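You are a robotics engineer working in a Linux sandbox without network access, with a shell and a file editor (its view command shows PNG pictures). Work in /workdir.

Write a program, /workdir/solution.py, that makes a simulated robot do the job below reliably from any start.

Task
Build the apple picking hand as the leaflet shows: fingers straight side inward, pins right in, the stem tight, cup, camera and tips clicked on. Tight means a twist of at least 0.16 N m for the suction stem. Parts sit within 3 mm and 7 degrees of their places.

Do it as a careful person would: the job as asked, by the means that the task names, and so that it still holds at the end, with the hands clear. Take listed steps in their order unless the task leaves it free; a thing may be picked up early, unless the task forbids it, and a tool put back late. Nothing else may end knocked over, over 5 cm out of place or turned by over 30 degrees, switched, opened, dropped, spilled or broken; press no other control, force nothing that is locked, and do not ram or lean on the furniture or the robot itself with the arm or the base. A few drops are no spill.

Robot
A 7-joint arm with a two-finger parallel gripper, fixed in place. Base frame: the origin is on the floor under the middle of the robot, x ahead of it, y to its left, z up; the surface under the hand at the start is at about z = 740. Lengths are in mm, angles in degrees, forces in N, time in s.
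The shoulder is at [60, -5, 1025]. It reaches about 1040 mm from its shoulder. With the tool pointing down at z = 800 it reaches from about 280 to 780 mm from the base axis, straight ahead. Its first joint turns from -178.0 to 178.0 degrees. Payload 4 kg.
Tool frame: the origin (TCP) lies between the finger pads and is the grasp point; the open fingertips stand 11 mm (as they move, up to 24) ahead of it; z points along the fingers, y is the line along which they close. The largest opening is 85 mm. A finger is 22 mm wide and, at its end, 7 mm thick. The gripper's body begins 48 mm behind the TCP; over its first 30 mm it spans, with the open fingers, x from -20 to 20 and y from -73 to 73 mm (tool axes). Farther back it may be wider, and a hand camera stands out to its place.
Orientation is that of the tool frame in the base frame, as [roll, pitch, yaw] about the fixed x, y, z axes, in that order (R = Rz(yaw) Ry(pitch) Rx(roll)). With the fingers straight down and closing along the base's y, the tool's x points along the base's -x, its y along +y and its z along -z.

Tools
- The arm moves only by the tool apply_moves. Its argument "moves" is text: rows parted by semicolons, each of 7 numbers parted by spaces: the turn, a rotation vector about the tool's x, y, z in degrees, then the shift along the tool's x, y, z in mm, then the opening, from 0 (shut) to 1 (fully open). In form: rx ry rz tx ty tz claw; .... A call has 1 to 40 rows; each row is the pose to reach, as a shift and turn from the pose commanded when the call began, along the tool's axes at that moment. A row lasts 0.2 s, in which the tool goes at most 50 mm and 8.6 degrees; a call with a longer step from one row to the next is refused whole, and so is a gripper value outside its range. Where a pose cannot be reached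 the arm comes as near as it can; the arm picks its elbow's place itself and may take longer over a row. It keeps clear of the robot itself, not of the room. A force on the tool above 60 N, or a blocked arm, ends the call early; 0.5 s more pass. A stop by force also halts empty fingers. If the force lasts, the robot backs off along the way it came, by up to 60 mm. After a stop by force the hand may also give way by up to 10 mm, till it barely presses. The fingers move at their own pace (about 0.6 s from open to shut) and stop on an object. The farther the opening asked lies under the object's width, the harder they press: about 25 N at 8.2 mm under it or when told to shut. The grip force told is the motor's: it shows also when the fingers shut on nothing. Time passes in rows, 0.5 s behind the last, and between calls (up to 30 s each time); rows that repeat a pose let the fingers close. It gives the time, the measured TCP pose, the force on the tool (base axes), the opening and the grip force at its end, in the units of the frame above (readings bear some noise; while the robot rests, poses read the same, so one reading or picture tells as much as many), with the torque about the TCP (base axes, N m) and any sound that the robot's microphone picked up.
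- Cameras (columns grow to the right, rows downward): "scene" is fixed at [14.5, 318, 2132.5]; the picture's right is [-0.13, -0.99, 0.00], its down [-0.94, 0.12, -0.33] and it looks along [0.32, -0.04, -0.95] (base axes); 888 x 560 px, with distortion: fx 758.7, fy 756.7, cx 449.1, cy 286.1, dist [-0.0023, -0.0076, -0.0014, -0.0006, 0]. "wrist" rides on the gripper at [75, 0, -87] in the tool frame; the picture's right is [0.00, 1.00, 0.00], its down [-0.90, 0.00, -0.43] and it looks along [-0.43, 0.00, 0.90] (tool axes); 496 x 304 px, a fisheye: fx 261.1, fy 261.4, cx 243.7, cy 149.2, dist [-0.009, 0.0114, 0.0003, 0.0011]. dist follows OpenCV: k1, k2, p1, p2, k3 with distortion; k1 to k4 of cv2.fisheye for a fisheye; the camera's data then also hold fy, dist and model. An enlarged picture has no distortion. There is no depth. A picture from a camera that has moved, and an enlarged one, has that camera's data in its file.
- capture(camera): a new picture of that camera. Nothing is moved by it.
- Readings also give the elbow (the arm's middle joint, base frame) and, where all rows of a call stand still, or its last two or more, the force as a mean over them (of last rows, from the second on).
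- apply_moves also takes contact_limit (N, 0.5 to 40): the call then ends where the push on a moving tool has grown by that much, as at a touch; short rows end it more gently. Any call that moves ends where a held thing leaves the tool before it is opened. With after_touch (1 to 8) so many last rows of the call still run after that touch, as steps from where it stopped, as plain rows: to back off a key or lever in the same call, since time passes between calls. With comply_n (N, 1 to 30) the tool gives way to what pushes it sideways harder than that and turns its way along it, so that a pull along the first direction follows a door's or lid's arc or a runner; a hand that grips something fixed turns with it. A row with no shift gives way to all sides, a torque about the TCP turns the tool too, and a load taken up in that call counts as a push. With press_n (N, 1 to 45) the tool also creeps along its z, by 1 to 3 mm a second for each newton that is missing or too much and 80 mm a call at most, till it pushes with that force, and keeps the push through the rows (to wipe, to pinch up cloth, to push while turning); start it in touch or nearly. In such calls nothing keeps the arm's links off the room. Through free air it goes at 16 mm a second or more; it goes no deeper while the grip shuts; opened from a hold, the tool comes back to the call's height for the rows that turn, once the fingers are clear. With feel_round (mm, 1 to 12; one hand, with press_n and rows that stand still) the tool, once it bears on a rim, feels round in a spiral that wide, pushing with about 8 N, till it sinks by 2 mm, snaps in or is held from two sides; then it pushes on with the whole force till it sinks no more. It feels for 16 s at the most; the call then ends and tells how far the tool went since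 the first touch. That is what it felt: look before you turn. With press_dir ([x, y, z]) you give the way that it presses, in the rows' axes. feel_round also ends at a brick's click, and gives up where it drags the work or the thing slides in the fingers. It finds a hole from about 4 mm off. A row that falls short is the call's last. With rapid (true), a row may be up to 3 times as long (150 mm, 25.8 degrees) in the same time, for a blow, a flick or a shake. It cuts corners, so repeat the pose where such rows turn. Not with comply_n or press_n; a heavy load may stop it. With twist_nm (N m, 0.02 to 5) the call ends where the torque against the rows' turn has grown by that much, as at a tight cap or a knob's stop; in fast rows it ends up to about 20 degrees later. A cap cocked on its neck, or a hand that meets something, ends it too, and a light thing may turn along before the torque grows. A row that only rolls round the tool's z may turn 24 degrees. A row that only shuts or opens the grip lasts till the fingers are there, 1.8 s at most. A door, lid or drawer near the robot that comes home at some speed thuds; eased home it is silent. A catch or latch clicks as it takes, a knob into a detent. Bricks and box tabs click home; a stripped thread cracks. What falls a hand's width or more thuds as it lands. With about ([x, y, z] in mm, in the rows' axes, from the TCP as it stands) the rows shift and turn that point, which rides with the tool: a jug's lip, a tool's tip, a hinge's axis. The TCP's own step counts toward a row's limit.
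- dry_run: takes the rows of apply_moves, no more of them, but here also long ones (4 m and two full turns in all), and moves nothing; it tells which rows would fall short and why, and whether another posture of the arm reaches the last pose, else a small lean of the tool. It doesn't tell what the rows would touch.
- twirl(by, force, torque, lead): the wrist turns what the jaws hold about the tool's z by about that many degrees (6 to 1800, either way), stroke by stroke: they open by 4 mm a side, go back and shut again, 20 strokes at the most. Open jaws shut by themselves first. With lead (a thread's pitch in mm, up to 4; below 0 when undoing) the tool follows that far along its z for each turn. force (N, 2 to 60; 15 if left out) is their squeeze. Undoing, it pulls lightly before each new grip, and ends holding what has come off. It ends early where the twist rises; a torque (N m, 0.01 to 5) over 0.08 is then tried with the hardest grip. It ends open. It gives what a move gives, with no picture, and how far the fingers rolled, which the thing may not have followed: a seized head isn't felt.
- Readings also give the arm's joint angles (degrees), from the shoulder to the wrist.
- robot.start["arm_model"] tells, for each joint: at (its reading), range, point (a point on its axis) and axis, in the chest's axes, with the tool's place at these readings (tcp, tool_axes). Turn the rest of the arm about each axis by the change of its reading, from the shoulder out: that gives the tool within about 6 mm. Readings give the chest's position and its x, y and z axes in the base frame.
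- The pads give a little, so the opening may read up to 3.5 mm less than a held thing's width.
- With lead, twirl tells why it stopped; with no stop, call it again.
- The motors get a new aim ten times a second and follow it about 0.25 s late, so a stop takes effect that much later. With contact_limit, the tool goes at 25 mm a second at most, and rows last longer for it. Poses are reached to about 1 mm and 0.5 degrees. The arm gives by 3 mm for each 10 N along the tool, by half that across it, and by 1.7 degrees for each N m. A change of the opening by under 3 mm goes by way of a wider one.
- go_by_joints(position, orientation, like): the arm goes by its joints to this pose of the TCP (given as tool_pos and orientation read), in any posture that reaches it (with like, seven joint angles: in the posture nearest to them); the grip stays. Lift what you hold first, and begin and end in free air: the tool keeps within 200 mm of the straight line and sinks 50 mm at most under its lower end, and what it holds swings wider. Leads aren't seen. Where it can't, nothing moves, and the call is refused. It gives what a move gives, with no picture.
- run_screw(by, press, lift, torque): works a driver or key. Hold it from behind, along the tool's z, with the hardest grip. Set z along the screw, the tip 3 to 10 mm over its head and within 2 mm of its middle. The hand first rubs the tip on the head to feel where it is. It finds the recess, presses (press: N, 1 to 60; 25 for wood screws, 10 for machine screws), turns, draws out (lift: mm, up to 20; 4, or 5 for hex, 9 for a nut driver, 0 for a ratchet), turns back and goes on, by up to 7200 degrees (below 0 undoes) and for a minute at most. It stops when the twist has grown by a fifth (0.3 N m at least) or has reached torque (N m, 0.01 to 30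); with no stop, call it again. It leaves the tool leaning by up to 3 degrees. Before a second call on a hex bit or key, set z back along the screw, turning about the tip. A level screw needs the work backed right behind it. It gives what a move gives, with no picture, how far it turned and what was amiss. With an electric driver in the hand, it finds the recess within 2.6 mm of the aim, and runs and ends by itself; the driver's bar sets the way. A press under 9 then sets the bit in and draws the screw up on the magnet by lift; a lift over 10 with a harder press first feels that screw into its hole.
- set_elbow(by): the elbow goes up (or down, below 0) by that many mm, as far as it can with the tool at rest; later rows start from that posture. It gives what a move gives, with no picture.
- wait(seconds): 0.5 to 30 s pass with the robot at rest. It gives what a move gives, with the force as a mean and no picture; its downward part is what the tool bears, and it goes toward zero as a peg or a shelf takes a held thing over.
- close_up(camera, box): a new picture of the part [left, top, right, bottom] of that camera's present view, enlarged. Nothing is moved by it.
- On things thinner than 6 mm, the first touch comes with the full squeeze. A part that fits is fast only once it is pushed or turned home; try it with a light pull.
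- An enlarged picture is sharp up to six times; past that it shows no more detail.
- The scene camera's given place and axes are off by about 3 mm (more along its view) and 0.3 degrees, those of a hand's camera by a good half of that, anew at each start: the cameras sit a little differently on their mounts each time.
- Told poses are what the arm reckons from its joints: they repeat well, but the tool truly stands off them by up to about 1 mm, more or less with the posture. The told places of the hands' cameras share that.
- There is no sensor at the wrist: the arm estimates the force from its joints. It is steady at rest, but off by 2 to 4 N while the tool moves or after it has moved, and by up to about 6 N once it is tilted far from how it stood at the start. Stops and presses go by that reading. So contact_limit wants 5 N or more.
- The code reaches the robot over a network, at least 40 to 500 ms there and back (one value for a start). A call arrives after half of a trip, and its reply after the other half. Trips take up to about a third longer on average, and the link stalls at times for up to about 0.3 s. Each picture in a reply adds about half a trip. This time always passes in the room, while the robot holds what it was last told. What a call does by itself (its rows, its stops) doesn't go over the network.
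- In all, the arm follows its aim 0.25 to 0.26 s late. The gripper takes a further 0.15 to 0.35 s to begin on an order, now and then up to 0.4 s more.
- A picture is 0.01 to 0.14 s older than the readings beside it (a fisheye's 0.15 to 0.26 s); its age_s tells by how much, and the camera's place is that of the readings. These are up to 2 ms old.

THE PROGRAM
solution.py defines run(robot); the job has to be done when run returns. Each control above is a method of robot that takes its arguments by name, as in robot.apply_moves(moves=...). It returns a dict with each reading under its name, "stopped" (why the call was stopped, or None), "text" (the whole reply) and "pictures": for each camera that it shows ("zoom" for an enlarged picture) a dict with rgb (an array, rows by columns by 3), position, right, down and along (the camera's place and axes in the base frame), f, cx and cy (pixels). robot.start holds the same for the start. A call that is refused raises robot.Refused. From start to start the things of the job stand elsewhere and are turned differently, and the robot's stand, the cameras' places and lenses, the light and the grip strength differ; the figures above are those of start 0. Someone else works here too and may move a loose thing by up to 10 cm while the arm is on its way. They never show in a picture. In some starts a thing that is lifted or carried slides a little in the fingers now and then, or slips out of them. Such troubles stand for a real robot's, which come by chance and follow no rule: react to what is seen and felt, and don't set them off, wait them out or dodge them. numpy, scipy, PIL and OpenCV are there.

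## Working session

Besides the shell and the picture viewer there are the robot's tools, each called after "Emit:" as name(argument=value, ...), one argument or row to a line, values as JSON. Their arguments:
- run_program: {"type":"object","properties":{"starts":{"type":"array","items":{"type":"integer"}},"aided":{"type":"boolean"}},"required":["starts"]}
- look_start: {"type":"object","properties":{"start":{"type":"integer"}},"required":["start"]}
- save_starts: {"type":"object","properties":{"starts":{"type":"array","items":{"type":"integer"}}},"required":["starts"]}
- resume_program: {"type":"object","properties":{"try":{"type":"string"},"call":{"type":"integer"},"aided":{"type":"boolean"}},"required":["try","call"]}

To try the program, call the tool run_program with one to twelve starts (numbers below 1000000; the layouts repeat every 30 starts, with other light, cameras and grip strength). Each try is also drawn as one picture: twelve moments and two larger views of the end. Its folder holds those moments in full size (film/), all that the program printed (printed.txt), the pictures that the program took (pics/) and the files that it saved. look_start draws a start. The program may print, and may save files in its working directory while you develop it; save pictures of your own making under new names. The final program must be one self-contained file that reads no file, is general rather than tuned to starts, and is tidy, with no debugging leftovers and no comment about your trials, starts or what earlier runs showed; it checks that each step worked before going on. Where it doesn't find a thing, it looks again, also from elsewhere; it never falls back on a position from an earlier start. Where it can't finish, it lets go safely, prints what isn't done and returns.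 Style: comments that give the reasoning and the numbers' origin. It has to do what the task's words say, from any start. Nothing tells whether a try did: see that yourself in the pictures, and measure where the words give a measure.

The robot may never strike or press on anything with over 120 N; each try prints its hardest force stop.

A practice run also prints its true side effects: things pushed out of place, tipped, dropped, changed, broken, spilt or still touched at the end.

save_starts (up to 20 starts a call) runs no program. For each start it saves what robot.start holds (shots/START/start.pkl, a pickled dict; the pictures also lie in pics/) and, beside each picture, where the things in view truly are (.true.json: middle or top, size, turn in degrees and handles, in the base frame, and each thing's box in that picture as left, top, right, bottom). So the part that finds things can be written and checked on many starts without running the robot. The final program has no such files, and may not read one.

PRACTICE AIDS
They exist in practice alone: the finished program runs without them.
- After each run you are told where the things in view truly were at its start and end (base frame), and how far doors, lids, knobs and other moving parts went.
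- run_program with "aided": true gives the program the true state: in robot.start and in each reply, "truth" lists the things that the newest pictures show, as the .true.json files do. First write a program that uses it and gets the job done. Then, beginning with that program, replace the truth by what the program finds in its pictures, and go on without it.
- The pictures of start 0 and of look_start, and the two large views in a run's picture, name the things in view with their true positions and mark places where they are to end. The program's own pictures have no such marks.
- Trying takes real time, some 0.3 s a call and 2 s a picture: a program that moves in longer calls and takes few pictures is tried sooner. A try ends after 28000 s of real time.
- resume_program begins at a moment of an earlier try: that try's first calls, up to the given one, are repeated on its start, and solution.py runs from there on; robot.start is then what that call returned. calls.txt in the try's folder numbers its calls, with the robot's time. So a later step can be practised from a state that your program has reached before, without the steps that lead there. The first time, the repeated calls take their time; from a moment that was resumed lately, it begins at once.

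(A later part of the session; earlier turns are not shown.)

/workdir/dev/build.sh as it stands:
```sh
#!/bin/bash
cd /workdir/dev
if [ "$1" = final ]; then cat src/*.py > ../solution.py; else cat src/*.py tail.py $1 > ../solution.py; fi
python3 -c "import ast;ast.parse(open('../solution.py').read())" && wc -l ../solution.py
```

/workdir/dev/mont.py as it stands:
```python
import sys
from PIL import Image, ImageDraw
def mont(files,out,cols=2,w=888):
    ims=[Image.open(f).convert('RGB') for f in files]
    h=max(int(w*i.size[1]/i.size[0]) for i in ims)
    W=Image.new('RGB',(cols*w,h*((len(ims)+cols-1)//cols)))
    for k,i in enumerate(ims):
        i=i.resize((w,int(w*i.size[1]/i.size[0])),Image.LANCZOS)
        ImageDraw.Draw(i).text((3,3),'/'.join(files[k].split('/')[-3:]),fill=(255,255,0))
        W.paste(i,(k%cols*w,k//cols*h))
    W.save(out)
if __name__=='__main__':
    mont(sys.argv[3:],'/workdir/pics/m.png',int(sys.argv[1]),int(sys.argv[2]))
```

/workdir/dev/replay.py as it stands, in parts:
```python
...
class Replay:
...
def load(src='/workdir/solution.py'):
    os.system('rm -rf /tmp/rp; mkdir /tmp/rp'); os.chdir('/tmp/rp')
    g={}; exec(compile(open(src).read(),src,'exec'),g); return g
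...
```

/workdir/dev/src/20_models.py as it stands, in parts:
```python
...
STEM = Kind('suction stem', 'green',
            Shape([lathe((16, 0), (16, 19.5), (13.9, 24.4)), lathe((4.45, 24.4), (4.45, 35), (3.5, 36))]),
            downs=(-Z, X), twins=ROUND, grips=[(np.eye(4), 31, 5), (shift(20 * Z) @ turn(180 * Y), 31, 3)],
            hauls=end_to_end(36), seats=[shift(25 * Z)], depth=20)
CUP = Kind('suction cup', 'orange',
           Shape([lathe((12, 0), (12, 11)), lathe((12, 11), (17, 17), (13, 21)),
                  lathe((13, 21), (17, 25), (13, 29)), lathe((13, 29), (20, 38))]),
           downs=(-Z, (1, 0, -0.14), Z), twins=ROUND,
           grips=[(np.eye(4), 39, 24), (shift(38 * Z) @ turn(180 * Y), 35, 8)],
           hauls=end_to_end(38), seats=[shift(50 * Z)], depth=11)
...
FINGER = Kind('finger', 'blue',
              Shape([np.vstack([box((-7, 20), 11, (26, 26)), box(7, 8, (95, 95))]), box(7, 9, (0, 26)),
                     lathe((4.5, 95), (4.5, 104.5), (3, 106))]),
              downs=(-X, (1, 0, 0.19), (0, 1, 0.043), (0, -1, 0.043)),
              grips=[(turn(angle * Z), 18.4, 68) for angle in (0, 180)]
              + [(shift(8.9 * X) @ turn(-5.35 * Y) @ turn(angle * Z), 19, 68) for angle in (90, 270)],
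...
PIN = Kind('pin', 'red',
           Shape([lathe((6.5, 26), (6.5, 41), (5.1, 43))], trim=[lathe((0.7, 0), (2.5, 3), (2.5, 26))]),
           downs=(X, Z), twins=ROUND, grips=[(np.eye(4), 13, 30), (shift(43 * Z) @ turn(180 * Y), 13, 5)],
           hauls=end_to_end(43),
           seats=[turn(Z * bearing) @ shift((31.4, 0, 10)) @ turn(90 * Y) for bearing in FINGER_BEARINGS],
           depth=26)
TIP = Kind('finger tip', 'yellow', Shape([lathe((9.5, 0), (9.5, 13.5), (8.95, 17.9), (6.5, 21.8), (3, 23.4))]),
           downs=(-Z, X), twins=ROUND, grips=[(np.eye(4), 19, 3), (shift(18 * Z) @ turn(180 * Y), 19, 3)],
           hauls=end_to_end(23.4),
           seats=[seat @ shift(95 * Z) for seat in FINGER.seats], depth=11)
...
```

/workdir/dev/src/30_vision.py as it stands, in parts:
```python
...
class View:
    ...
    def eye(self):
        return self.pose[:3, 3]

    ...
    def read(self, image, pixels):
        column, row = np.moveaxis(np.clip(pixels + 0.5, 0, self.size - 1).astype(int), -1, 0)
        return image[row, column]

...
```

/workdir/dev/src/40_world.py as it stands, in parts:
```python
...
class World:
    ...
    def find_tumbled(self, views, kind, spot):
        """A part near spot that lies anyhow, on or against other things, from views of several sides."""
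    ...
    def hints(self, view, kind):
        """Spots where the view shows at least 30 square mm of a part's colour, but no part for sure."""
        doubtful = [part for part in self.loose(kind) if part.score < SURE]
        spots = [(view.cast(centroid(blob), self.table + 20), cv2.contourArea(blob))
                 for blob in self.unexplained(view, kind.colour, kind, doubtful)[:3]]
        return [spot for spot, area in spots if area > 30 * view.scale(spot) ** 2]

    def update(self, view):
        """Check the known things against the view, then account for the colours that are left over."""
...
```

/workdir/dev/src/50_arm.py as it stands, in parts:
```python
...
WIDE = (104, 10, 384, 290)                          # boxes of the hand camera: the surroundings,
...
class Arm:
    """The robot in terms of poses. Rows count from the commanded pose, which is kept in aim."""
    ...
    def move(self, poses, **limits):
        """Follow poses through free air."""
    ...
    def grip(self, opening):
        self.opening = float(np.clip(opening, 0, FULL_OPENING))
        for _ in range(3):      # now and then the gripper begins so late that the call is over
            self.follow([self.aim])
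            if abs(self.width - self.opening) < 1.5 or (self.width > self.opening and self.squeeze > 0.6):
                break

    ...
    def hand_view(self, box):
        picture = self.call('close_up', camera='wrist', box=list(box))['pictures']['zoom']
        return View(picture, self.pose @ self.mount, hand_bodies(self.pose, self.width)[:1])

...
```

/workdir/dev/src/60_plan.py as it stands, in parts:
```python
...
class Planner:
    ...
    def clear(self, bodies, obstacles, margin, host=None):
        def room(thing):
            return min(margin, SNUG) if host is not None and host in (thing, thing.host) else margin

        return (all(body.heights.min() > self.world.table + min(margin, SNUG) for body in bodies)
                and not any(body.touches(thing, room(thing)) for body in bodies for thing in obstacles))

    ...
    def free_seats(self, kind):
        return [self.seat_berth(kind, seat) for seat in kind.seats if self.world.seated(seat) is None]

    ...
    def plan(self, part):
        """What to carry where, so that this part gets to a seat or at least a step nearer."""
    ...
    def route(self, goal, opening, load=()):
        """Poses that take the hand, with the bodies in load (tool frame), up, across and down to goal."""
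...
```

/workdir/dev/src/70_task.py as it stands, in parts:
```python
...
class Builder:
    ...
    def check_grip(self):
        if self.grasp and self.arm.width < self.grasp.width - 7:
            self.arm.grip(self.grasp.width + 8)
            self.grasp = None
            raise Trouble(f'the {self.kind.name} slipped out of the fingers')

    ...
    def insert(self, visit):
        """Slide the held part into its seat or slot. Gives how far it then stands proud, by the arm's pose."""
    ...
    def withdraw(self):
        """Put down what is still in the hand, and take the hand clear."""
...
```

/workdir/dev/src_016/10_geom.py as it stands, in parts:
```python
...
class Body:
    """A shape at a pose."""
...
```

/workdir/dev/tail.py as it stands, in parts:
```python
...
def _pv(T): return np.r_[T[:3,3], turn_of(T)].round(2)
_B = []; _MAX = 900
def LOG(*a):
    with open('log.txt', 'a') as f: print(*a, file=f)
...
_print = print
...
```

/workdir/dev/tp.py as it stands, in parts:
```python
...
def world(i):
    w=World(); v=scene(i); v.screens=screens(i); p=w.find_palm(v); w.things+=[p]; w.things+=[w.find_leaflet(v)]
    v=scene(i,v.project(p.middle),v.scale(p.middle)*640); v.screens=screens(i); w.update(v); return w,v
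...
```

```bash
cd /workdir/dev && cat > x_drop.py <<'E'

# dev: let go of parts on the way, to practise the recovery
_P = 0.45
_rng = None; _had = set(); _open = []
_travel = Builder.travel
def _travel2(s, goal):
    global _rng
    if _rng is None: _rng = np.random.default_rng(int(abs(s.arm.mount[0, 3]) * 1e4) + int(abs(s.whole_scene.eye[0]) * 100))
    if s.grasp:
        key = (s.kind.name, len(s.planner.free_seats(s.kind)))
        if key not in _had:
            _had.add(key)
            if _rng.random() < _P:
                way = s.planner.route(goal, s.arm.width, [Body(s.kind.shape, s.grasp.hold)])
                k = int(_rng.integers(0, len(way)))
                if k > 8: s.arm.move(way[:k - 6]); way = way[k - 6:]; k = 6
                way = (way + [way[-1]] * 8)[:k + 8]
                _open[:] = [k, (s.grasp.width + 14) / 85]
                LOG('FAULT', s.kind.name, np.round(way[k][:3, 3]))
                s.arm.move(way); s.arm.grip(0); s.check_grip()
    _travel(s, goal)
Builder.travel = _travel2
_rows = Arm.rows
def _rows2(s, poses):
    r = _rows(s, poses).split(';')
    if _open:
        k, w = _open; _open.clear()
        for n in range(k, min(k + 4, len(r))): r[n] = r[n].rsplit(' ', 1)[0] + ' %.3f' % w
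    return ';'.join(r)
Arm.rows = _rows2
_fa = Builder.fit_all
def _fa2(s, kind):
    if kind is TIP and s.planner.free_seats(FINGER) or kind is CUP and s.planner.free_seats(STEM): return
    try: _fa(s, kind)
    except Failure as e: _print('[%d] FAILED' % s.arm.robot.n, e); LOG('SAY FAILED', e); s.withdraw()
Builder.fit_all = _fa2
def print(*a, file=None):
    if file: return _print(*a, file=file)
    LOG('SAY', *a)
E
sed -i 's/_MAX = 900/_MAX = 1100/' tail.py; ./build.sh x_drop.py; cat > /tmp/d4.py <<'E'
import sys,time; sys.path.insert(0,'/workdir/dev'); import replay as R, numpy as np
g=R.load(); globals().update({k:v for k,v in g.items() if k not in('print','__builtins__')})
r=R.Replay('015_start9'); views=[]
for i in (252,256,260):
    b=R.at(g,r,i); views.append(b.arm.hand_view(WIDE))
b.world.update(views[-1]); print(b.world.hints(views[-1],PIN))
t=time.time(); p=b.world.find_tumbled(views,PIN,np.array([650,54,750.])); print(time.time()-t)
t=time.time(); b.planner.plan(p); print(time.time()-t); print(open('log.txt').read()[-600:])
E
python3 /tmp/d4.py; python3 mont.py 3 400 /tmp/rp/*tum*.jpg
```

```text
2096 ../solution.py
[array([641.81,  57.69, 759.67])]
4.560544013977051
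1.7742936611175537
  252 close_up {'camera': 'wrist', 'box': [104, 10, 384, 290]}
  256 close_up {'camera': 'wrist', 'box': [104, 10, 384, 290]}
  260 close_up {'camera': 'wrist', 'box': [104, 10, 384, 290]}
UPDATE rack:0.76  tip:1.00 lder:0.74 pin:0.56L | n 18
TUMBLED pin [650.  54. 750.] ('0.85', array([655.8,  53.4, 751.9]), 'axis', array([-0.96,  0.1 , -0.27]), 'low 0.7', False)
PLAN pin [676.42  51.28 757.75 -66.35 -87.4   43.02] tilt 36 roll -11 cost 3.1 1.9 open 29 hold [  33.17    0.     37.13   -0.   -110.     -0.  ] to None
```

View /workdir/pics/m.png

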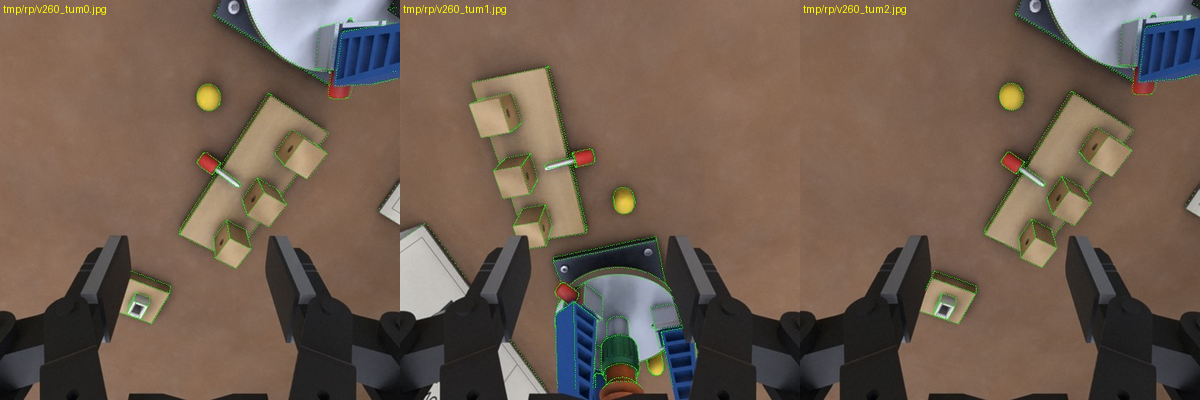

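```bash
cd /workdir/dev; ls; cat build.sh; cat x_drop.py; cat tail.py; wc -l src/*.py
```

```text
base.py
build.sh
cal0.pkl
col.py
dimfit.py
ed.py
f1.py
f2.py
f3.py
geom_old.py
lg.sh
lib.py
mont.py
rect.py
replay.py
show.py
src
src_016
stats.py
t.py
tail.py
th.py
tp.py
ts.py
worst.py
x_drop.py
x_pin.py
x_pin2.py
#!/bin/bash
cd /workdir/dev
if [ "$1" = final ]; then cat src/*.py > ../solution.py; else cat src/*.py tail.py $1 > ../solution.py; fi
python3 -c "import ast;ast.parse(open('../solution.py').read())" && wc -l ../solution.py

# dev: let go of parts on the way, to practise the recovery
_P = 0.45
_rng = None; _had = set(); _open = []
_travel = Builder.travel
def _travel2(s, goal):
    global _rng
    if _rng is None: _rng = np.random.default_rng(int(abs(s.arm.mount[0, 3]) * 1e4) + int(abs(s.whole_scene.eye[0]) * 100))
    if s.grasp:
        key = (s.kind.name, len(s.planner.free_seats(s.kind)))
        if key not in _had:
            _had.add(key)
            if _rng.random() < _P:
                way = s.planner.route(goal, s.arm.width, [Body(s.kind.shape, s.grasp.hold)])
                k = int(_rng.integers(0, len(way)))
                if k > 8: s.arm.move(way[:k - 6]); way = way[k - 6:]; k = 6
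                way = (way + [way[-1]] * 8)[:k + 8]
                _open[:] = [k, (s.grasp.width + 14) / 85]
                LOG('FAULT', s.kind.name, np.round(way[k][:3, 3]))
                s.arm.move(way); s.arm.grip(0); s.check_grip()
    _travel(s, goal)
Builder.travel = _travel2
_rows = Arm.rows
def _rows2(s, poses):
    r = _rows(s, poses).split(';')
    if _open:
        k, w = _open; _open.clear()
        for n in range(k, min(k + 4, len(r))): r[n] = r[n].rsplit(' ', 1)[0] + ' %.3f' % w
    return ';'.join(r)
Arm.rows = _rows2
_fa = Builder.fit_all
def _fa2(s, kind):
    if kind is TIP and s.planner.free_seats(FINGER) or kind is CUP and s.planner.free_seats(STEM): return
    try: _fa(s, kind)
    except Failure as e: _print('[%d] FAILED' % s.arm.robot.n, e); LOG('SAY FAILED', e); s.withdraw()
Builder.fit_all = _fa2
def print(*a, file=None):
    if file: return _print(*a, file=file)
    LOG('SAY', *a)


# ---- dev harness ----
import pickle as _pk, time as _time, traceback as _tb
np.set_printoptions(suppress=True, linewidth=200, precision=2)
def _pv(T): return np.r_[T[:3,3], turn_of(T)].round(2)
_B = []; _MAX = 1100
def LOG(*a):
    with open('log.txt', 'a') as f: print(*a, file=f)
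def _bare(r):
    d = dict(r); d['pictures'] = {c: {a: b for a, b in p.items() if a != 'rgb'} for c, p in (r.get('pictures') or {}).items()}
    return d
_K = {k.name: k for k in (*PARTS, PALM, LEAFLET, HOLDER, FINGER_RACK, PIN_RACK)}
def _snap(b):
    w = b.world
    def ix(t): return next((n for n, o in enumerate(w.things) if o is t), None)
    def sx(k, seat): return next((n for n, o in enumerate(k.seats) if o is seat), None)
    return dict(things=[(t.kind.name, t.pose, t.height, ix(t.host), sx(t.kind, t.seat), t.score, t.scale) for t in w.things], flags=[(t.tumbled, t.fast, t.checked) for t in w.things],
                w={a: getattr(w, a) for a in ('table', 'vacated', 'anchor')}, err=b.scene_error,
                arm={a: getattr(b.arm, a) for a in ('mount', 'aim', 'opening', 'tare', 'pose', 'width', 'joints', 'elbow', 'force')},
                kind=b.kind and b.kind.name, grasp=b.grasp and tuple(b.grasp), goal=b.goal and b.kind and sx(b.kind, b.goal.seat))
def _restore(b, d):
    w = b.world; w.__dict__.update(d['w']); b.arm.__dict__.update(d['arm']); b.scene_error = d['err']
    w.things = [Thing(_K[t[0]], t[1], t[2]) for t in d['things']]
    for t, (_, _, _, host, seat, t.score, t.scale) in zip(w.things, d['things']):
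        t.host = None if host is None else w.things[host]; t.seat = None if seat is None else t.kind.seats[seat]
    for n, t in enumerate(w.things): t.tumbled, t.fast, t.checked = d['flags'][n] if 'flags' in d else (False, t.seat is not None, t.seat is not None)
    b.kind = d['kind'] and _K[d['kind']]; b.grasp = d['grasp'] and Grasp(*d['grasp'])
    if b.grasp and d['goal'] is not None: b.goal = b.planner.seat_berth(b.kind, b.kind.seats[d['goal']])
class _Rec:
    def __init__(s, robot):
        s._r = robot; s.start = robot.start; s.Refused = robot.Refused; s.n = 0; s.t = 0
        s.f = None if type(robot).__name__ == 'Replay' else open('rec.pkl', 'wb')
        s.dump(('start', {}, _bare(robot.start)))
    def dump(s, x):
        if s.f: _pk.dump(x, s.f); s.f.flush()
    def __getattr__(s, name):
        def call(**k):
            s.n += 1
            if s.n > _MAX: raise SystemError('too many calls')
            try: r = getattr(s._r, name)(**k)
            except s.Refused as e:
                s.dump((name, k, str(e))); LOG(s.n, 'REFUSED', name, e); raise
            s.dump((name, {a: b for a, b in k.items() if a != 'moves'}, _bare(r), _snap(_B[0]) if name == 'close_up' else None))
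            if 'time_s' not in r:
                LOG(' ', s.n, name, k); return r
            s.t = r['time_s']
            kk = {a: (b.count(';') + 1 if a == 'moves' else b) for a, b in k.items() if a not in ('press_dir', 'position', 'orientation', 'like')}
            LOG(' ', s.n, name[:5], kk, 't', r['time_s'], r['tool_pos'], 'F', r['ft_force'], 'w', '%s/%.0f' % (r['grip_width'], r['finger_force']), 'q', np.round(r['joint angles']).astype(int), r.get('heard') or '', r.get('fingers rolled') or '', r['stopped'] or '')
            return r
        return call
def _draw(view, bodies, name):
    im = view.rgb.copy(); sc = view.screens
    for b in bodies:
        view.screens = [s for s in sc if s is not b]
        e = view.edges(b, [o for o in bodies if o is not b], 2000); p = np.round(e.pixels).astype(int)
        im[p[:, 1], p[:, 0]] = (0, 255, 0) if getattr(b, 'score', 1) >= SURE else (255, 0, 255)
    view.screens = sc
    cv2.imwrite('v%03d_%s.jpg' % (_B[0].arm.robot.n, name), im[..., ::-1], [cv2.IMWRITE_JPEG_QUALITY, 92])
_LOGF = 'log.txt'
def _wrap(cls, name, after):
    f = getattr(cls, name)
    def g(self, *a, **k):
        pre = getattr(self, 'grasp', None)
        r = f(self, *a, **k); after(self, r, pre, *a); return r
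    setattr(cls, name, g)
_wrap(Builder, '__init__', lambda s, r, p, *a: _B.insert(0, s))
def _upd(s, r, p, view):
    LOG('UPDATE', ' '.join('%s:%.2f%s' % (t.kind.name[-4:], t.score, '' if t.upright or t.host else 'L') for t in s.things if t.view is view), '| n', len(s.things)); _draw(view, s.things, 'look')
_wrap(World, 'update', _upd)
_wrap(World, 'sight_palm', lambda s, r, p, v: LOG('PALM', r, _pv(s.palm.pose), 'seen %.2f match %.2f' % (v.edges(s.palm, s.besides(s.palm)).share_seen, v.match(s.palm, s.besides(s.palm)))))
_ref = World.refine
def _refine(s, view, thing, others, reach=10, **k):
    r = _ref(s, view, thing, others, reach, **k)
    if reach > 30: LOG('DRAW', _pv(inverse(thing.pose) @ r.pose)[[0, 1, 5]], '%.2f' % r.score)
    return r
World.refine = _refine
_wrap(Arm, 'calibrate_camera', lambda s, r, p: LOG('CALIB', r, _pv(s.mount)))
_wrap(Arm, 'hand_view', lambda s, r, p, *a: setattr(s, 'last_view', r))
def _tl(T): return 'tilt %d roll %d' % (angle_between(T[:3, 2], -Z), roll_of(T))
_wrap(Planner, 'plan', lambda s, r, p, part: LOG('PLAN', part.kind.name, _pv(r.part.pose), _tl(r.visit.tool), 'cost %.1f %.1f' % (r.grasp.cost, r.visit.cost), 'open', r.visit.opening, 'hold', _pv(r.grasp.hold), 'to', r.goal.host and r.goal.host.kind.name))
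def _held(s, r, p, view):
    pads = shift(Z * (fingertip(p.width) - 8))
    LOG('HELD', s.kind.name, 'moved', _pv(inverse(pads) @ s.grasp.hold @ inverse(p.hold) @ pads), 'foot', (s.grasp.hold - p.hold)[:3, 3], 'match %.2f' % view.match(r, []))
_wrap(Builder, 'sight_held', _held)
def _put(s, r, p, kind, grasp, goal):
    LOG('PUT', kind.name, _tl(r.tool), 'at', _pv(r.tool)[:3], 'open', r.opening, r.berth.host and r.berth.host.kind.name)
    v = s.arm.last_view
    if len(v.screens) > 1 and not hasattr(v, 'drawn'): v.drawn = 1; _draw(v, s.world.things + v.screens[1:], 'held')
_wrap(Planner, 'put', _put)
_wrap(Builder, 'insert', lambda s, r, p, v: LOG('INSERT', s.kind.name, np.round(r, 2), s.arm.sounds))
_insp = Builder.inspect
def _inspect(s, part, *a, **k):
    r = None
    try: r = _insp(s, part, *a, **k); return r
    finally:
        v = s.arm.last_view
        LOG('INSPECT', part.kind.name, r and np.round(r, 2), 'match %.2f' % v.match(part, s.world.besides(part))); _draw(v, s.world.besides(part) + [part], 'insp')
Builder.inspect = _inspect
def _tum(s, r, p, views, kind, spot):
    LOG('TUMBLED', kind.name, np.round(spot), r and ('%.2f' % r.score, np.round(r.middle, 1), 'axis', r.pose[:3, 2], 'low %.1f' % (r.heights.min() - s.table), r.seat is not None))
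    for n, v in enumerate(views): _draw(v, s.things, 'tum%d' % n)
_wrap(World, 'find_tumbled', _tum)
_print = print
def print(*a, file=None):
    if file: return _print(*a, file=file)
    _print('[%d]' % _B[0].arm.robot.n, *a); LOG('SAY', *a)
_run = run
def run(robot):
    t = _time.time(); r = _Rec(robot)
    try: _run(r)
    except Exception: LOG(_tb.format_exc()); raise
    print('calls', r.n, 'sim', r.t, 'real', round(_time.time() - t))
   217 src/10_geom.py
   164 src/20_models.py
   291 src/30_vision.py
   275 src/40_world.py
   243 src/50_arm.py
   226 src/60_plan.py
   528 src/70_task.py
  1944 total
```

```bash
cd /workdir/dev; cat src/70_task.py
```

```text
# --------------------------------------------------------------------------------------
# The job.
# --------------------------------------------------------------------------------------
TOUCH = 7.0         # N: just over the force reading's error in motion
PRESS = 14.0        # N: enough for the clicks; from about 20 N the parts slide between the pads
SHOVE = 25.0        # N: with the shut fingers, for a part that stands proud
HOME = 1.2          # mm: a part this near its seat is in; the task allows 3
ASKEW = 5.0         # degrees: the task allows 7
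TIGHT = 0.22        # N m: a good third over the 0.16 that is asked for
PITCH = 1.5         # mm a turn, of the stem's thread


class Builder:
    def __init__(self, robot):
        self.arm, self.world = Arm(robot), World()
        self.planner = Planner(self.world, self.arm)
        scene = robot.start['pictures']['scene']
        self.whole_scene = View(scene, Arm.camera_pose(scene), [])
        self.scene_error, self.done = np.zeros(3), []
        self.kind = self.grasp = self.goal = None       # of the part in the hand
        self.pin_lifts = collections.deque((-0.3, -0.8, 0.2))       # mm: heights to try in a post's hole

    # ---- getting about and looking ----

    def travel(self, goal):
        arm = self.arm
        load = [Body(self.kind.shape, self.grasp.hold)] if self.grasp else []
        for fell_short in (False, True):
            if fell_short or (arm.wound_up and apart(arm.pose, goal)[0] > 140):
                self.unwind()
            arm.move(self.planner.route(goal, arm.width, load))
            length, angle = apart(arm.pose, goal)
            if length < 6 and angle < 3:
                return
        raise Trouble('the arm fell short of its goal')

    @contextlib.contextmanager
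    def venture(self):
        """Work close to things from the present pose, and come back to it if there is trouble."""
        haven = self.arm.aim
        try:
            yield
        except Trouble:
            self.arm.follow(between(self.arm.aim, haven, 8))
            raise

    def unwind(self):
        """Put the arm's posture right. The hand may swing for that, so it first rises over the leaflet."""
        point = (SHOULDER + 420 * outward(self.arm.pose[:3, 3])) * (1, 1, 0) + Z * (self.world.table + 340)
        above = within_reach(shift(Z * (point[2] - self.arm.pose[2, 3])) @ self.arm.aim)
        self.arm.move(between(self.arm.aim, above, 40))
        with contextlib.suppress(Trouble):      # rows still work in an odd posture, if not everywhere
            self.arm.unwind(point)

    def look(self):
        view = self.arm.hand_view(WIDE)
        self.world.update(view)
        return view

    def hover(self, point, height=170, roll=None):
        """Go above a point, which the hand camera then has near the middle of its picture."""
        roll = np.clip(roll_of(self.arm.pose), -120, 120) if roll is None else roll
        radius = np.clip(np.linalg.norm((point - SHOULDER)[:2]), 290, 800)
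        for up in range(height, 420, 25):
            spot = (SHOULDER + radius * outward(point)) * (1, 1, 0) + Z * (self.world.table + up)
            pose = within_reach(upright_tool(spot, roll))
            if self.planner.clear(hand_bodies(pose, FULL_OPENING), self.world.things, 20):
                break
        self.travel(pose)
        if self.arm.opening < 50:
            self.arm.grip(60)

    def scene_view(self, point, half_width):
        whole = self.whole_scene
        half = np.minimum(half_width * whole.scale(point) * whole.size / whole.size[0], whole.size / 2)
        centre = np.clip(whole.project(point), half, whole.size - half)
        view = self.arm.scene_view((*(centre - half), *(centre + half)))
        view.pose = shift(self.scene_error) @ view.pose
        return view

    def lookouts(self, near):
        """Points from above which the hand camera covers the table, the nearest first."""
        points = [SHOULDER + place(turn(Z * (heading(near - SHOULDER) + bearing)), radius * X)
                  for radius, bearings in ((450, (-50, 0, 50)), (720, (-45, -15, 15, 45))) for bearing in bearings]
        return sorted(points, key=lambda point: np.linalg.norm((point - self.arm.pose[:3, 3])[:2]))

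    def step_aside(self):
        """Draw the arm back to one side and then the other, first away from the scene camera."""
        ahead = self.world.palm.middle - SHOULDER
        away = -1 if np.cross(ahead, self.whole_scene.eye - SHOULDER)[2] > 0 else 1
        for side in (away, -away):
            yield self.hover(SHOULDER + place(turn(Z * (heading(ahead) + side * 60)), 300 * X), 320)

    def overlook(self):
        view = self.scene_view(self.world.palm.middle - 60 * outward(self.world.palm.middle), 640)
        self.world.update(view)
        return view

    def glimpses_of_palm(self):
        """Where the palm seems to be: by the scene camera, and failing that from over the table."""
        yield self.world.find_palm(self.scene_view(self.arm.pose[:3, 3], 2000))
        for point in self.lookouts(self.arm.pose[:3, 3]):
            self.hover(point, 320, roll=0)
            yield self.world.find_palm(self.scene_view(point, 2000))
            yield self.world.find_palm(self.arm.hand_view(WIDE))

    def survey(self):
        """Find the kit from above, then measure the palm closely with the hand camera."""
        world = self.world
        self.unwind()
        for guess in filter(None, self.glimpses_of_palm()):
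            world.things, leaflets = [guess], []
            for _ in itertools.chain([None], self.step_aside()):
                leaflets.append(world.find_leaflet(self.scene_view(guess.middle, 900)))
                world.things = world.besides(world.one(LEAFLET)) + [max(leaflets, key=lambda thing: thing.score)]
                self.overlook()
                if world.one(LEAFLET).score > 0.5 and all(map(world.one, (*PARTS, FINGER_RACK, PIN_RACK, HOLDER))):
                    break
            for roll in (None, -90, 90):
                self.hover(guess.middle, 200, roll)
                if not self.arm.calibrate_camera():
                    continue
                view = self.arm.hand_view(WIDE)
                palm, before = world.find_palm(view), guess.pose
                if palm:
                    world.anchor_palm(view.fit(palm, [], (3, 3, 5, 0.01, 0.01, 2)))
                    guess.score, self.scene_error = palm.score, (guess.pose - before)[:3, 3]
                    world.update(view)
                    return
        raise Trouble('the palm was not found')

    def study(self, kind, spot):
        """Look at a spot from above, and from two more sides unless that settles it. Gives the part there."""
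        world, views, first = self.world, [], np.clip(roll_of(self.arm.pose), -120, 120)
        for roll in [first] + sorted((-115, 0, 115), key=lambda roll: abs(roll - first))[1:]:
            self.hover(spot, roll=roll)
            views.append(self.look())
            seen = [part for part in world.loose(kind) if part.view is views[-1]]
            part = min(seen, key=lambda part: np.linalg.norm(part.middle - spot), default=None)
            if part and part.settled and (np.linalg.norm(part.middle - spot) < 40 or not world.missing(kind)):
                return part
        return world.find_tumbled(views, kind, spot)

    def leads(self, kind):
        """Lists of spots where a missing part may be. Each further list takes a wider search."""
        world = self.world
        yield [part.middle for part in world.loose(kind) if part.score < SURE]
        self.hover(self.arm.pose[:3, 3], 220)
        yield world.hints(self.look(), kind)
        for _ in self.step_aside():
            yield world.hints(self.overlook(), kind)
        for fixture in filter(None, map(world.one, (PALM, FINGER_RACK, PIN_RACK, HOLDER))):
            yield [fixture.middle]
        # From beside the palm the camera sees in under its disc.
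        for point in [*place(world.palm.pose, ring(110, 0, sides=4)), *self.lookouts(world.palm.middle)]:
            with contextlib.suppress(Trouble):
                self.hover(point, 220, np.clip(wrap(heading(point - world.palm.middle) - heading(point - SHOULDER)), -120, 120))
            yield world.hints(self.look(), kind)

    def muster(self, kind):
        """Search until all the parts of this kind are known: one that has fallen may lie in the way."""
        studied = []
        for spots in self.leads(kind):
            for spot in spots:
                if self.world.missing(kind) and all(np.linalg.norm((spot - old)[:2]) > 20 for old in studied):
                    studied.append(spot)
                    self.study(kind, spot)
            if not self.world.missing(kind):
                return

    def locate(self, kind):
        """A part of this kind that is not yet done with, just seen by the hand camera."""
        for _ in range(4):
            self.muster(kind)
            parts = [part for part in self.world.things if part.kind is kind and part.score >= SURE and not part.checked]
            if not parts:
                break
            # Strays go first, then the nearer parts: that leaves room to lean the hand toward the farther ones.
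            part = min(parts, key=lambda part: (part.seat is None, part.host is not None,
                                                np.linalg.norm(part.middle - SHOULDER)))
            part = part if part.seat is not None else self.study(kind, part.middle)
            if part:
                return part
        raise Failure(f'no {kind.name} was found')

    # ---- taking a part ----

    def take(self, part):
        arm, kind = self.arm, part.kind
        for _ in range(5):
            part, grasp, visit, self.goal = self.planner.plan(part)
            ready = visit.tool @ shift(-STAND_OFF * Z)
            length, angle = apart(arm.pose, ready)
            if length < 7 and angle < 5:
                break
            arm.grip(visit.opening)
            self.travel(ready)
            self.look()
            if part not in self.world.things:
                near = [other for other in self.world.loose(kind) if np.linalg.norm(other.middle - part.middle) < 15]
                if not near:
                    raise Trouble(f'the {kind.name} is no longer where it was')
                part = near[0]
        else:
            raise Trouble(f'the looks at the {kind.name} do not agree')
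        if arm.opening != visit.opening:
            arm.grip(visit.opening)
        arm.go(ready)
        with self.venture():
            arm.go(visit.tool, step=5, contact_limit=TOUCH + 2)
            closing, racked = arm.pose, part.host is not None and part.host.kind is PIN_RACK
            if racked:
                self.draw_pin(part, visit)
            arm.grip(0)
            if not -4 < arm.width - grasp.width < 3:        # the pads give by up to 3.5 mm
                arm.grip(visit.opening)
                raise Trouble(f'the jaws did not close on the {kind.name}')
        # The pads centre the part between them and square it up; along them it stays as it stood.
        slip = (inverse(closing) @ visit.tool)[:3, 3] * (1, 0, 1)
        self.kind, self.grasp = kind, Grasp(shift(slip) @ grasp.hold, grasp.width, 0)
        self.world.things.remove(part)
        if part.host is None:
            self.world.vacated.append(part.middle)
        for offset in () if racked else visit.exit:
            arm.go(shift(offset) @ closing, step=6)

    def draw_pin(self, pin, visit):
        """Draw a pin out of its post.

        The rack is so light that any rub drags it along; it then cocks on the pin and locks.
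        So the pin is levelled, which gives it 0.5 mm of play all round, and held with a mere
        3 N, which lets it yield as much again.
        """
        arm, rack, closing = self.arm, pin.host, self.arm.pose
        way_out = -rack.pose[:3, 0] * np.linalg.norm(visit.exit[0])
        level = turn_about(place(pin.pose, PIN.depth / 2 * Z), turn_onto(pin.pose[:3, 2], way_out)) @ closing
        level = shift(Z * self.pin_lifts[0]) @ level
        arm.pinch(PIN.grips[0][1])
        arm.move([level] + between(level, shift(way_out) @ level, 3))
        moved = self.world.refine(arm.hand_view(WIDE), rack, [], reach=36, yaws=range(-8, 9, 2))
        dragged = (moved.pose @ inverse(rack.pose) @ pin.pose - pin.pose)[:3, 3]
        if moved.score > LIKELY and (way_out - dragged) @ unit(way_out) < PIN.depth - 2:
            arm.go(level, step=5)
            arm.grip(visit.opening)
            self.pin_lifts.rotate(-1)
            raise Trouble('the pin took its rack along')

    def check_grip(self):
        if self.grasp and self.arm.width < self.grasp.width - 7:
            self.arm.grip(self.grasp.width + 8)
            self.grasp = None
            raise Trouble(f'the {self.kind.name} slipped out of the fingers')

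    def sight_held(self, view):
        """Measure how the part sits in the jaws: it can slide along the pads and turn between them."""
        kind, tool = self.kind, self.arm.pose
        taken, pads = Body(kind.shape, tool @ self.grasp.hold), tool @ shift(Z * (fingertip(self.grasp.width) - 8))
        others = [thing for thing in self.world.things if thing.seat is not None]

        def fitted(play, start=None):
            return Body(kind.shape, view.fit(taken, others, play, pads, start, swell=2))

        def merit(body):
            """From 0 to 2. Of two fits that look alike, the one with less slip is the likelier."""
            length, angle = apart(pads, body.pose @ inverse(taken.pose) @ pads)
            return sum(view.match(body, others, kind.hue, way) for way in (None, tool[:3, 0])) - (length + angle) / 70

        def slips():
            for angle, reach in itertools.product(range(-30, 31, 3), (1.6, 14)):
                # A tapered part may lie flat on either pad, which leans it by 2 degrees.
                poses = [pads @ turn((lean, angle, 0)) @ inverse(pads) @ taken.pose for lean in (0, -2, 2)]
                start = view.sweep(kind.shape, poses, grid(reach, 0.8, tool[:3, 0], tool[:3, 2]), others, kind.hue)
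                yield fitted((2, 0.3, 3, 1.5, 15, 0.7), start)

        part = fitted((0.4, 0.3, 0.3, 0.7, 1.5, 0.7))
        if view.match(part, others, kind.hue, tool[:3, 0]) < 0.8:
            slid = max(slips(), key=merit)
            part = slid if merit(slid) > merit(part) + 0.08 else part
        self.grasp = self.grasp._replace(hold=inverse(tool) @ part.pose)
        return part

    # ---- putting it in ----

    def sight_fingers(self, view):
        """A finger can lean by a degree or two in its socket."""
        for seat in FINGER.seats:
            finger = self.world.seated(seat)
            if finger and len(view.edges(finger, self.world.besides(finger)).points) > 100:
                finger.pose = view.fit(finger, self.world.besides(finger), (0.2, 0.2, 0.1, 0.7, 0.7, 0.7),
                                       finger.pose @ shift(10 * Z), swell=2)

    def line_up(self):
        """Bring the held part before its berth, judging both by the same picture."""
        visit = self.planner.put(self.kind, self.grasp, self.goal)
        back = 60 if self.kind is FINGER else 10        # any lower, and the cup would hide a finger's foot
        for _ in range(4):
            hold, tool = self.grasp.hold, visit.tool
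            self.travel(within_reach(shift(visit.exit[-1] + back * unit(visit.exit[-1])) @ tool))
            self.check_grip()
            view = self.arm.hand_view(WIDE if self.kind is PIN else NEAR)
            view.screens.append(self.sight_held(view))
            self.world.sight_palm(view)
            if self.kind is TIP:
                self.sight_fingers(view)
            visit = self.planner.put(self.kind, self.grasp, self.goal)
            length, angle = apart(tool, visit.tool)
            if length < 8 and angle < 3 and apart(hold, self.grasp.hold)[0] < 1.5:
                break
        self.travel(shift(visit.exit[-1]) @ visit.tool)
        return visit

    def insert(self, visit):
        """Slide the held part into its seat or slot. Gives how far it then stands proud, by the arm's pose."""
        arm, kind, axis = self.arm, self.kind, unit(visit.exit[0])
        depth = kind.depth if visit.berth.seat is not None else visit.berth.host.kind.depth
        # The stem goes no farther than the start of its thread.
        home = shift(axis * (6 if kind is STEM else 0)) @ visit.tool
        arm.go(shift(axis * (depth + 2)) @ visit.tool, step=4, contact_limit=TOUCH + 2)
        arm.sounds.clear()
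        arm.follow(between(arm.aim, home, 2.5), contact_limit=TOUCH)
        self.check_grip()
        force = 5 if kind is STEM or visit.berth.seat is None else PRESS
        proud = (arm.press(-axis, force) - home)[:3, 3] @ axis
        if proud > 3 and not self.clicked():
            proud = (arm.press(-axis, max(force, 9), feel_round=3) - home)[:3, 3] @ axis
        return 0.0 if self.clicked() else proud

    def clicked(self):
        return any('snap' in sound or 'click' in sound for sound in self.arm.sounds)

    def let_go(self, opening):
        self.arm.grip(opening)
        self.grasp = None
        self.arm.go(self.arm.aim @ shift(-STAND_OFF * Z), step=12)

    def put(self):
        """Put the held part into a seat, or else down where it can be taken better."""
        arm, kind = self.arm, self.kind
        visit = self.line_up()
        berth = visit.berth
        with self.venture():
            if berth.host is None:
                for offset in reversed(visit.exit[:-1]):
                    arm.go(shift(offset) @ visit.tool, step=6)
                if arm.follow(between(arm.aim, visit.tool, 3), contact_limit=TOUCH):
                    arm.follow([arm.pose])
            elif abs(self.insert(visit)) > 4:
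                raise Trouble(f'the {kind.name} did not go in')
        self.let_go(visit.opening)
        part = Thing(kind, berth.pose, berth.pose[2, 3] - self.world.table, berth.host)
        if berth.host is None:
            part.height -= part.heights.min() - self.world.table
        part.seat, part.score, part.fast = berth.seat, 1.0, berth.seat is not None and kind is not STEM and self.clicked()
        self.world.things.append(part)

    # ---- making sure ----

    def vantages(self, part):
        """Tool poses from which to look at a seated part, each from a new side, the best first.

        A good one shows its outer end, and from enough to the side to tell how far out that is.
        """
        world, here, axis = self.world, self.arm.pose, part.pose[:3, 2]
        end = place(part.pose, ring(4, part.shape.corners[:, 2].max() - 3, sides=8))
        tools = [within_reach(upright_tool(end.mean(axis=0) + 30 * axis + Z * up, roll))
                 for up in (40, 90, 140) for roll in range(-135, 136, 45)]
        tools = [here] + [tool for tool in tools if self.planner.clear(hand_bodies(tool, self.arm.width), world.things, 10)]

        def eye(tool):
            return (tool @ self.arm.mount)[:3, 3]

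        def cost(tool):
            hidden = np.any([other.hides(end, eye(tool), grow=0) for other in world.besides(part)], axis=0)
            return 2 * hidden.mean() + (angle_between(eye(tool) - end[0], axis) < 16) + sum(apart(here, tool)) / 500

        while tools:
            best = min(tools, key=cost)
            yield best
            tools = [tool for tool in tools if np.linalg.norm((eye(tool) - eye(best))[:2]) > 50]

    def inspect(self, part):
        """Measure a part at its seat. Gives how far it stands proud, and how far it leans."""
        kind, others = part.kind, self.world.besides(part)
        aside = 1.5 if kind in (FILTER, TIP) else 0.15      # its play across the seat
        for tool in itertools.islice(self.vantages(part), 3):
            if tool is not self.arm.pose:
                self.travel(tool)
            view = self.arm.hand_view(NEAR)
            self.world.sight_palm(view)
            home = Body(kind.shape, self.planner.seat_pose(kind, part.seat))
            across, abreast, axis = home.pose[:3, :3].T
            fits = []
            for outs in (np.arange(-1, 2, 0.7), np.arange(2, kind.depth + 1, 0.7)):
                start = view.sweep(kind.shape, [shift(axis * out) @ home.pose for out in outs],
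                                   grid(1.6, 0.4, across, abreast), others, kind.hue)
                fits.append(view.fit(home, others, (aside, aside, 5, 1.5, 1.5, 1.5), home.pose, start, swell=2))
            scores = [np.mean([view.match(Body(kind.shape, pose), others, hue) for hue in (None, kind.hue)]) for pose in fits]
            if max(scores) > 0.45:
                part.pose = fits[np.argmax(scores)]
                return (part.pose - home.pose)[:3, 3] @ axis, angle_between(part.pose[:3, 2], axis)
        self.world.things.remove(part)
        raise Trouble(f'the {kind.name} is not on its seat')

    def reach_for(self, part, grasps):
        """Bring the hand to its stand-off at a seated part, for the first of these grasps that has room."""
        berth = self.planner.berth_of(part)
        for margin, grasp in itertools.product(MARGINS, grasps):
            visit = self.planner.visit(part.kind, grasp, self.planner.options(part.kind, grasp, [berth]),
                                       self.world.besides(part), margin)
            if visit:
                self.arm.grip(visit.opening if grasp.width else 0)
                self.travel(visit.tool @ shift(-STAND_OFF * Z))
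                self.arm.go(visit.tool, step=5, contact_limit=TOUCH + 2)
                return visit
        raise Trouble(f'the hand has no room at the {part.kind.name}')

    def shove(self, part):
        """Push a part home with the shut fingers: their ends for most, their side for a pin."""
        top, axis, end = part.shape.corners[:, 2].max() + 4, part.pose[:3, 2], fingertip(0)
        if part.kind is PIN:
            holds = [frame(Y, side * X, (-side * (11 + top), 0, end - 7)) for side in (1, -1)]
        else:
            holds = [frame(Y, -Z, (0, 0, end + top))]
        visit = self.reach_for(part, [Grasp(hold, 0, 0) for hold in holds])
        self.arm.follow(between(self.arm.aim, shift(-axis * (part.kind.depth + 4)) @ visit.tool, 2.5),
                        contact_limit=TOUCH)
        self.arm.press(-axis, SHOVE)
        # After so hard a push the aim can lie 10 mm deeper than reckoned.
        self.arm.go(shift(12 * axis) @ visit.tool, step=6)
        self.arm.go(self.arm.aim @ shift(-STAND_OFF * Z))
        self.arm.grip(40)

    def screw(self, stem, way):
        """Turn the stem down (way 1) until the twist reaches TIGHT, or off again (-1). True if it is tight."""
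        arm = self.arm
        seat = self.planner.seat_pose(STEM, stem.seat)
        stem.pose = shift(Z * (stem.pose - seat)[2, 3]) @ seat
        visit = self.reach_for(stem, grasps_of(STEM)[:1])
        arm.grip(0)
        arm.press(-Z, 5)
        for _ in range(2):      # the thread has four turns
            stopped = arm.call('twirl', by=1080 * way, force=15, torque=TIGHT if way > 0 else 2 * TIGHT,
                               lead=PITCH * way)['stopped']
            if stopped:
                break
        arm.aim, arm.opening = arm.pose, arm.width
        self.let_go(visit.opening)
        return way > 0 and bool(stopped) and 'torque' in stopped

    def secure(self, part):
        """Check that a part is home, and see to it if it isn't."""
        kind = part.kind
        for last in (False, False, True):
            proud, lean = self.inspect(part)
            # A picture from above tells a finger's height only to 4 mm; its pin is the better gauge.
            allowed = 4.5 if kind is FINGER else 2.8 if part.fast or last else HOME
            if (part.fast or kind in (FILTER, FINGER, PIN)) and lean < ASKEW and proud < allowed:
                part.pose, part.checked = part.pose @ shift(-proud * Z), True
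                return
            if last:
                break
            if kind is STEM:
                part.fast = self.screw(part, 1)
            else:
                with contextlib.suppress(Trouble):
                    self.shove(part)
                    part.fast = kind is not PIN       # at home under twice the force of a click
        if kind is PIN:
            raise Failure(f'a pin sticks {proud:.1f} mm short of home')
        if kind is STEM:
            self.screw(part, -1)
        self.world.things.remove(part)
        raise Trouble(f'the {kind.name} stands {proud:.1f} mm proud and leans by {lean:.0f} degrees')

    def fit_all(self, kind):
        """Fill the seats of this kind, always taking the step that the state of things calls for."""
        misses = 0
        for _ in range(20 + 15 * len(kind.seats)):      # three steps a part if all goes well
            unchecked = [part for part in self.world.things if part.seat is not None and not part.checked]
            try:
                self.check_grip()
                if self.grasp:
                    self.goal = None if misses > 2 else self.goal       # a new grasp may do better
                    misses += 1
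                    self.put()
                elif unchecked:
                    self.secure(unchecked[0])
                elif self.planner.free_seats(kind):
                    part, misses = self.locate(kind), 0
                    if part.seat is None:
                        self.take(part)
                else:
                    return
            except Trouble as trouble:
                print(f'Trying again, since {trouble}.')
        raise Failure(f'the {kind.name} could not be fitted')

    def build(self):
        self.survey()
        for kind in PARTS:
            self.fit_all(kind)
            self.done.append(kind)

    def withdraw(self):
        """Put down what is still in the hand, and take the hand clear."""
        with contextlib.suppress(Trouble):
            self.check_grip()
            if self.grasp:
                self.goal = None
                self.put()
        with contextlib.suppress(Trouble):
            if self.grasp:      # with no better place, it is set on whatever is under it
                down = shift(Z * (self.world.table + 20 - self.arm.pose[2, 3])) @ self.arm.aim
                self.arm.follow(between(self.arm.aim, down, 5), contact_limit=TOUCH)
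                self.let_go(self.grasp.width + 8)
            self.hover(self.arm.pose[:3, 3], 280)


def run(robot):
    builder = Builder(robot)
    try:
        builder.build()
        print('The hand is built.')
    except (Trouble, Failure) as reason:
        print(f'Gave up, since {reason}. Not done:', ', '.join(kind.name for kind in PARTS if kind not in builder.done))
    builder.withdraw()
```

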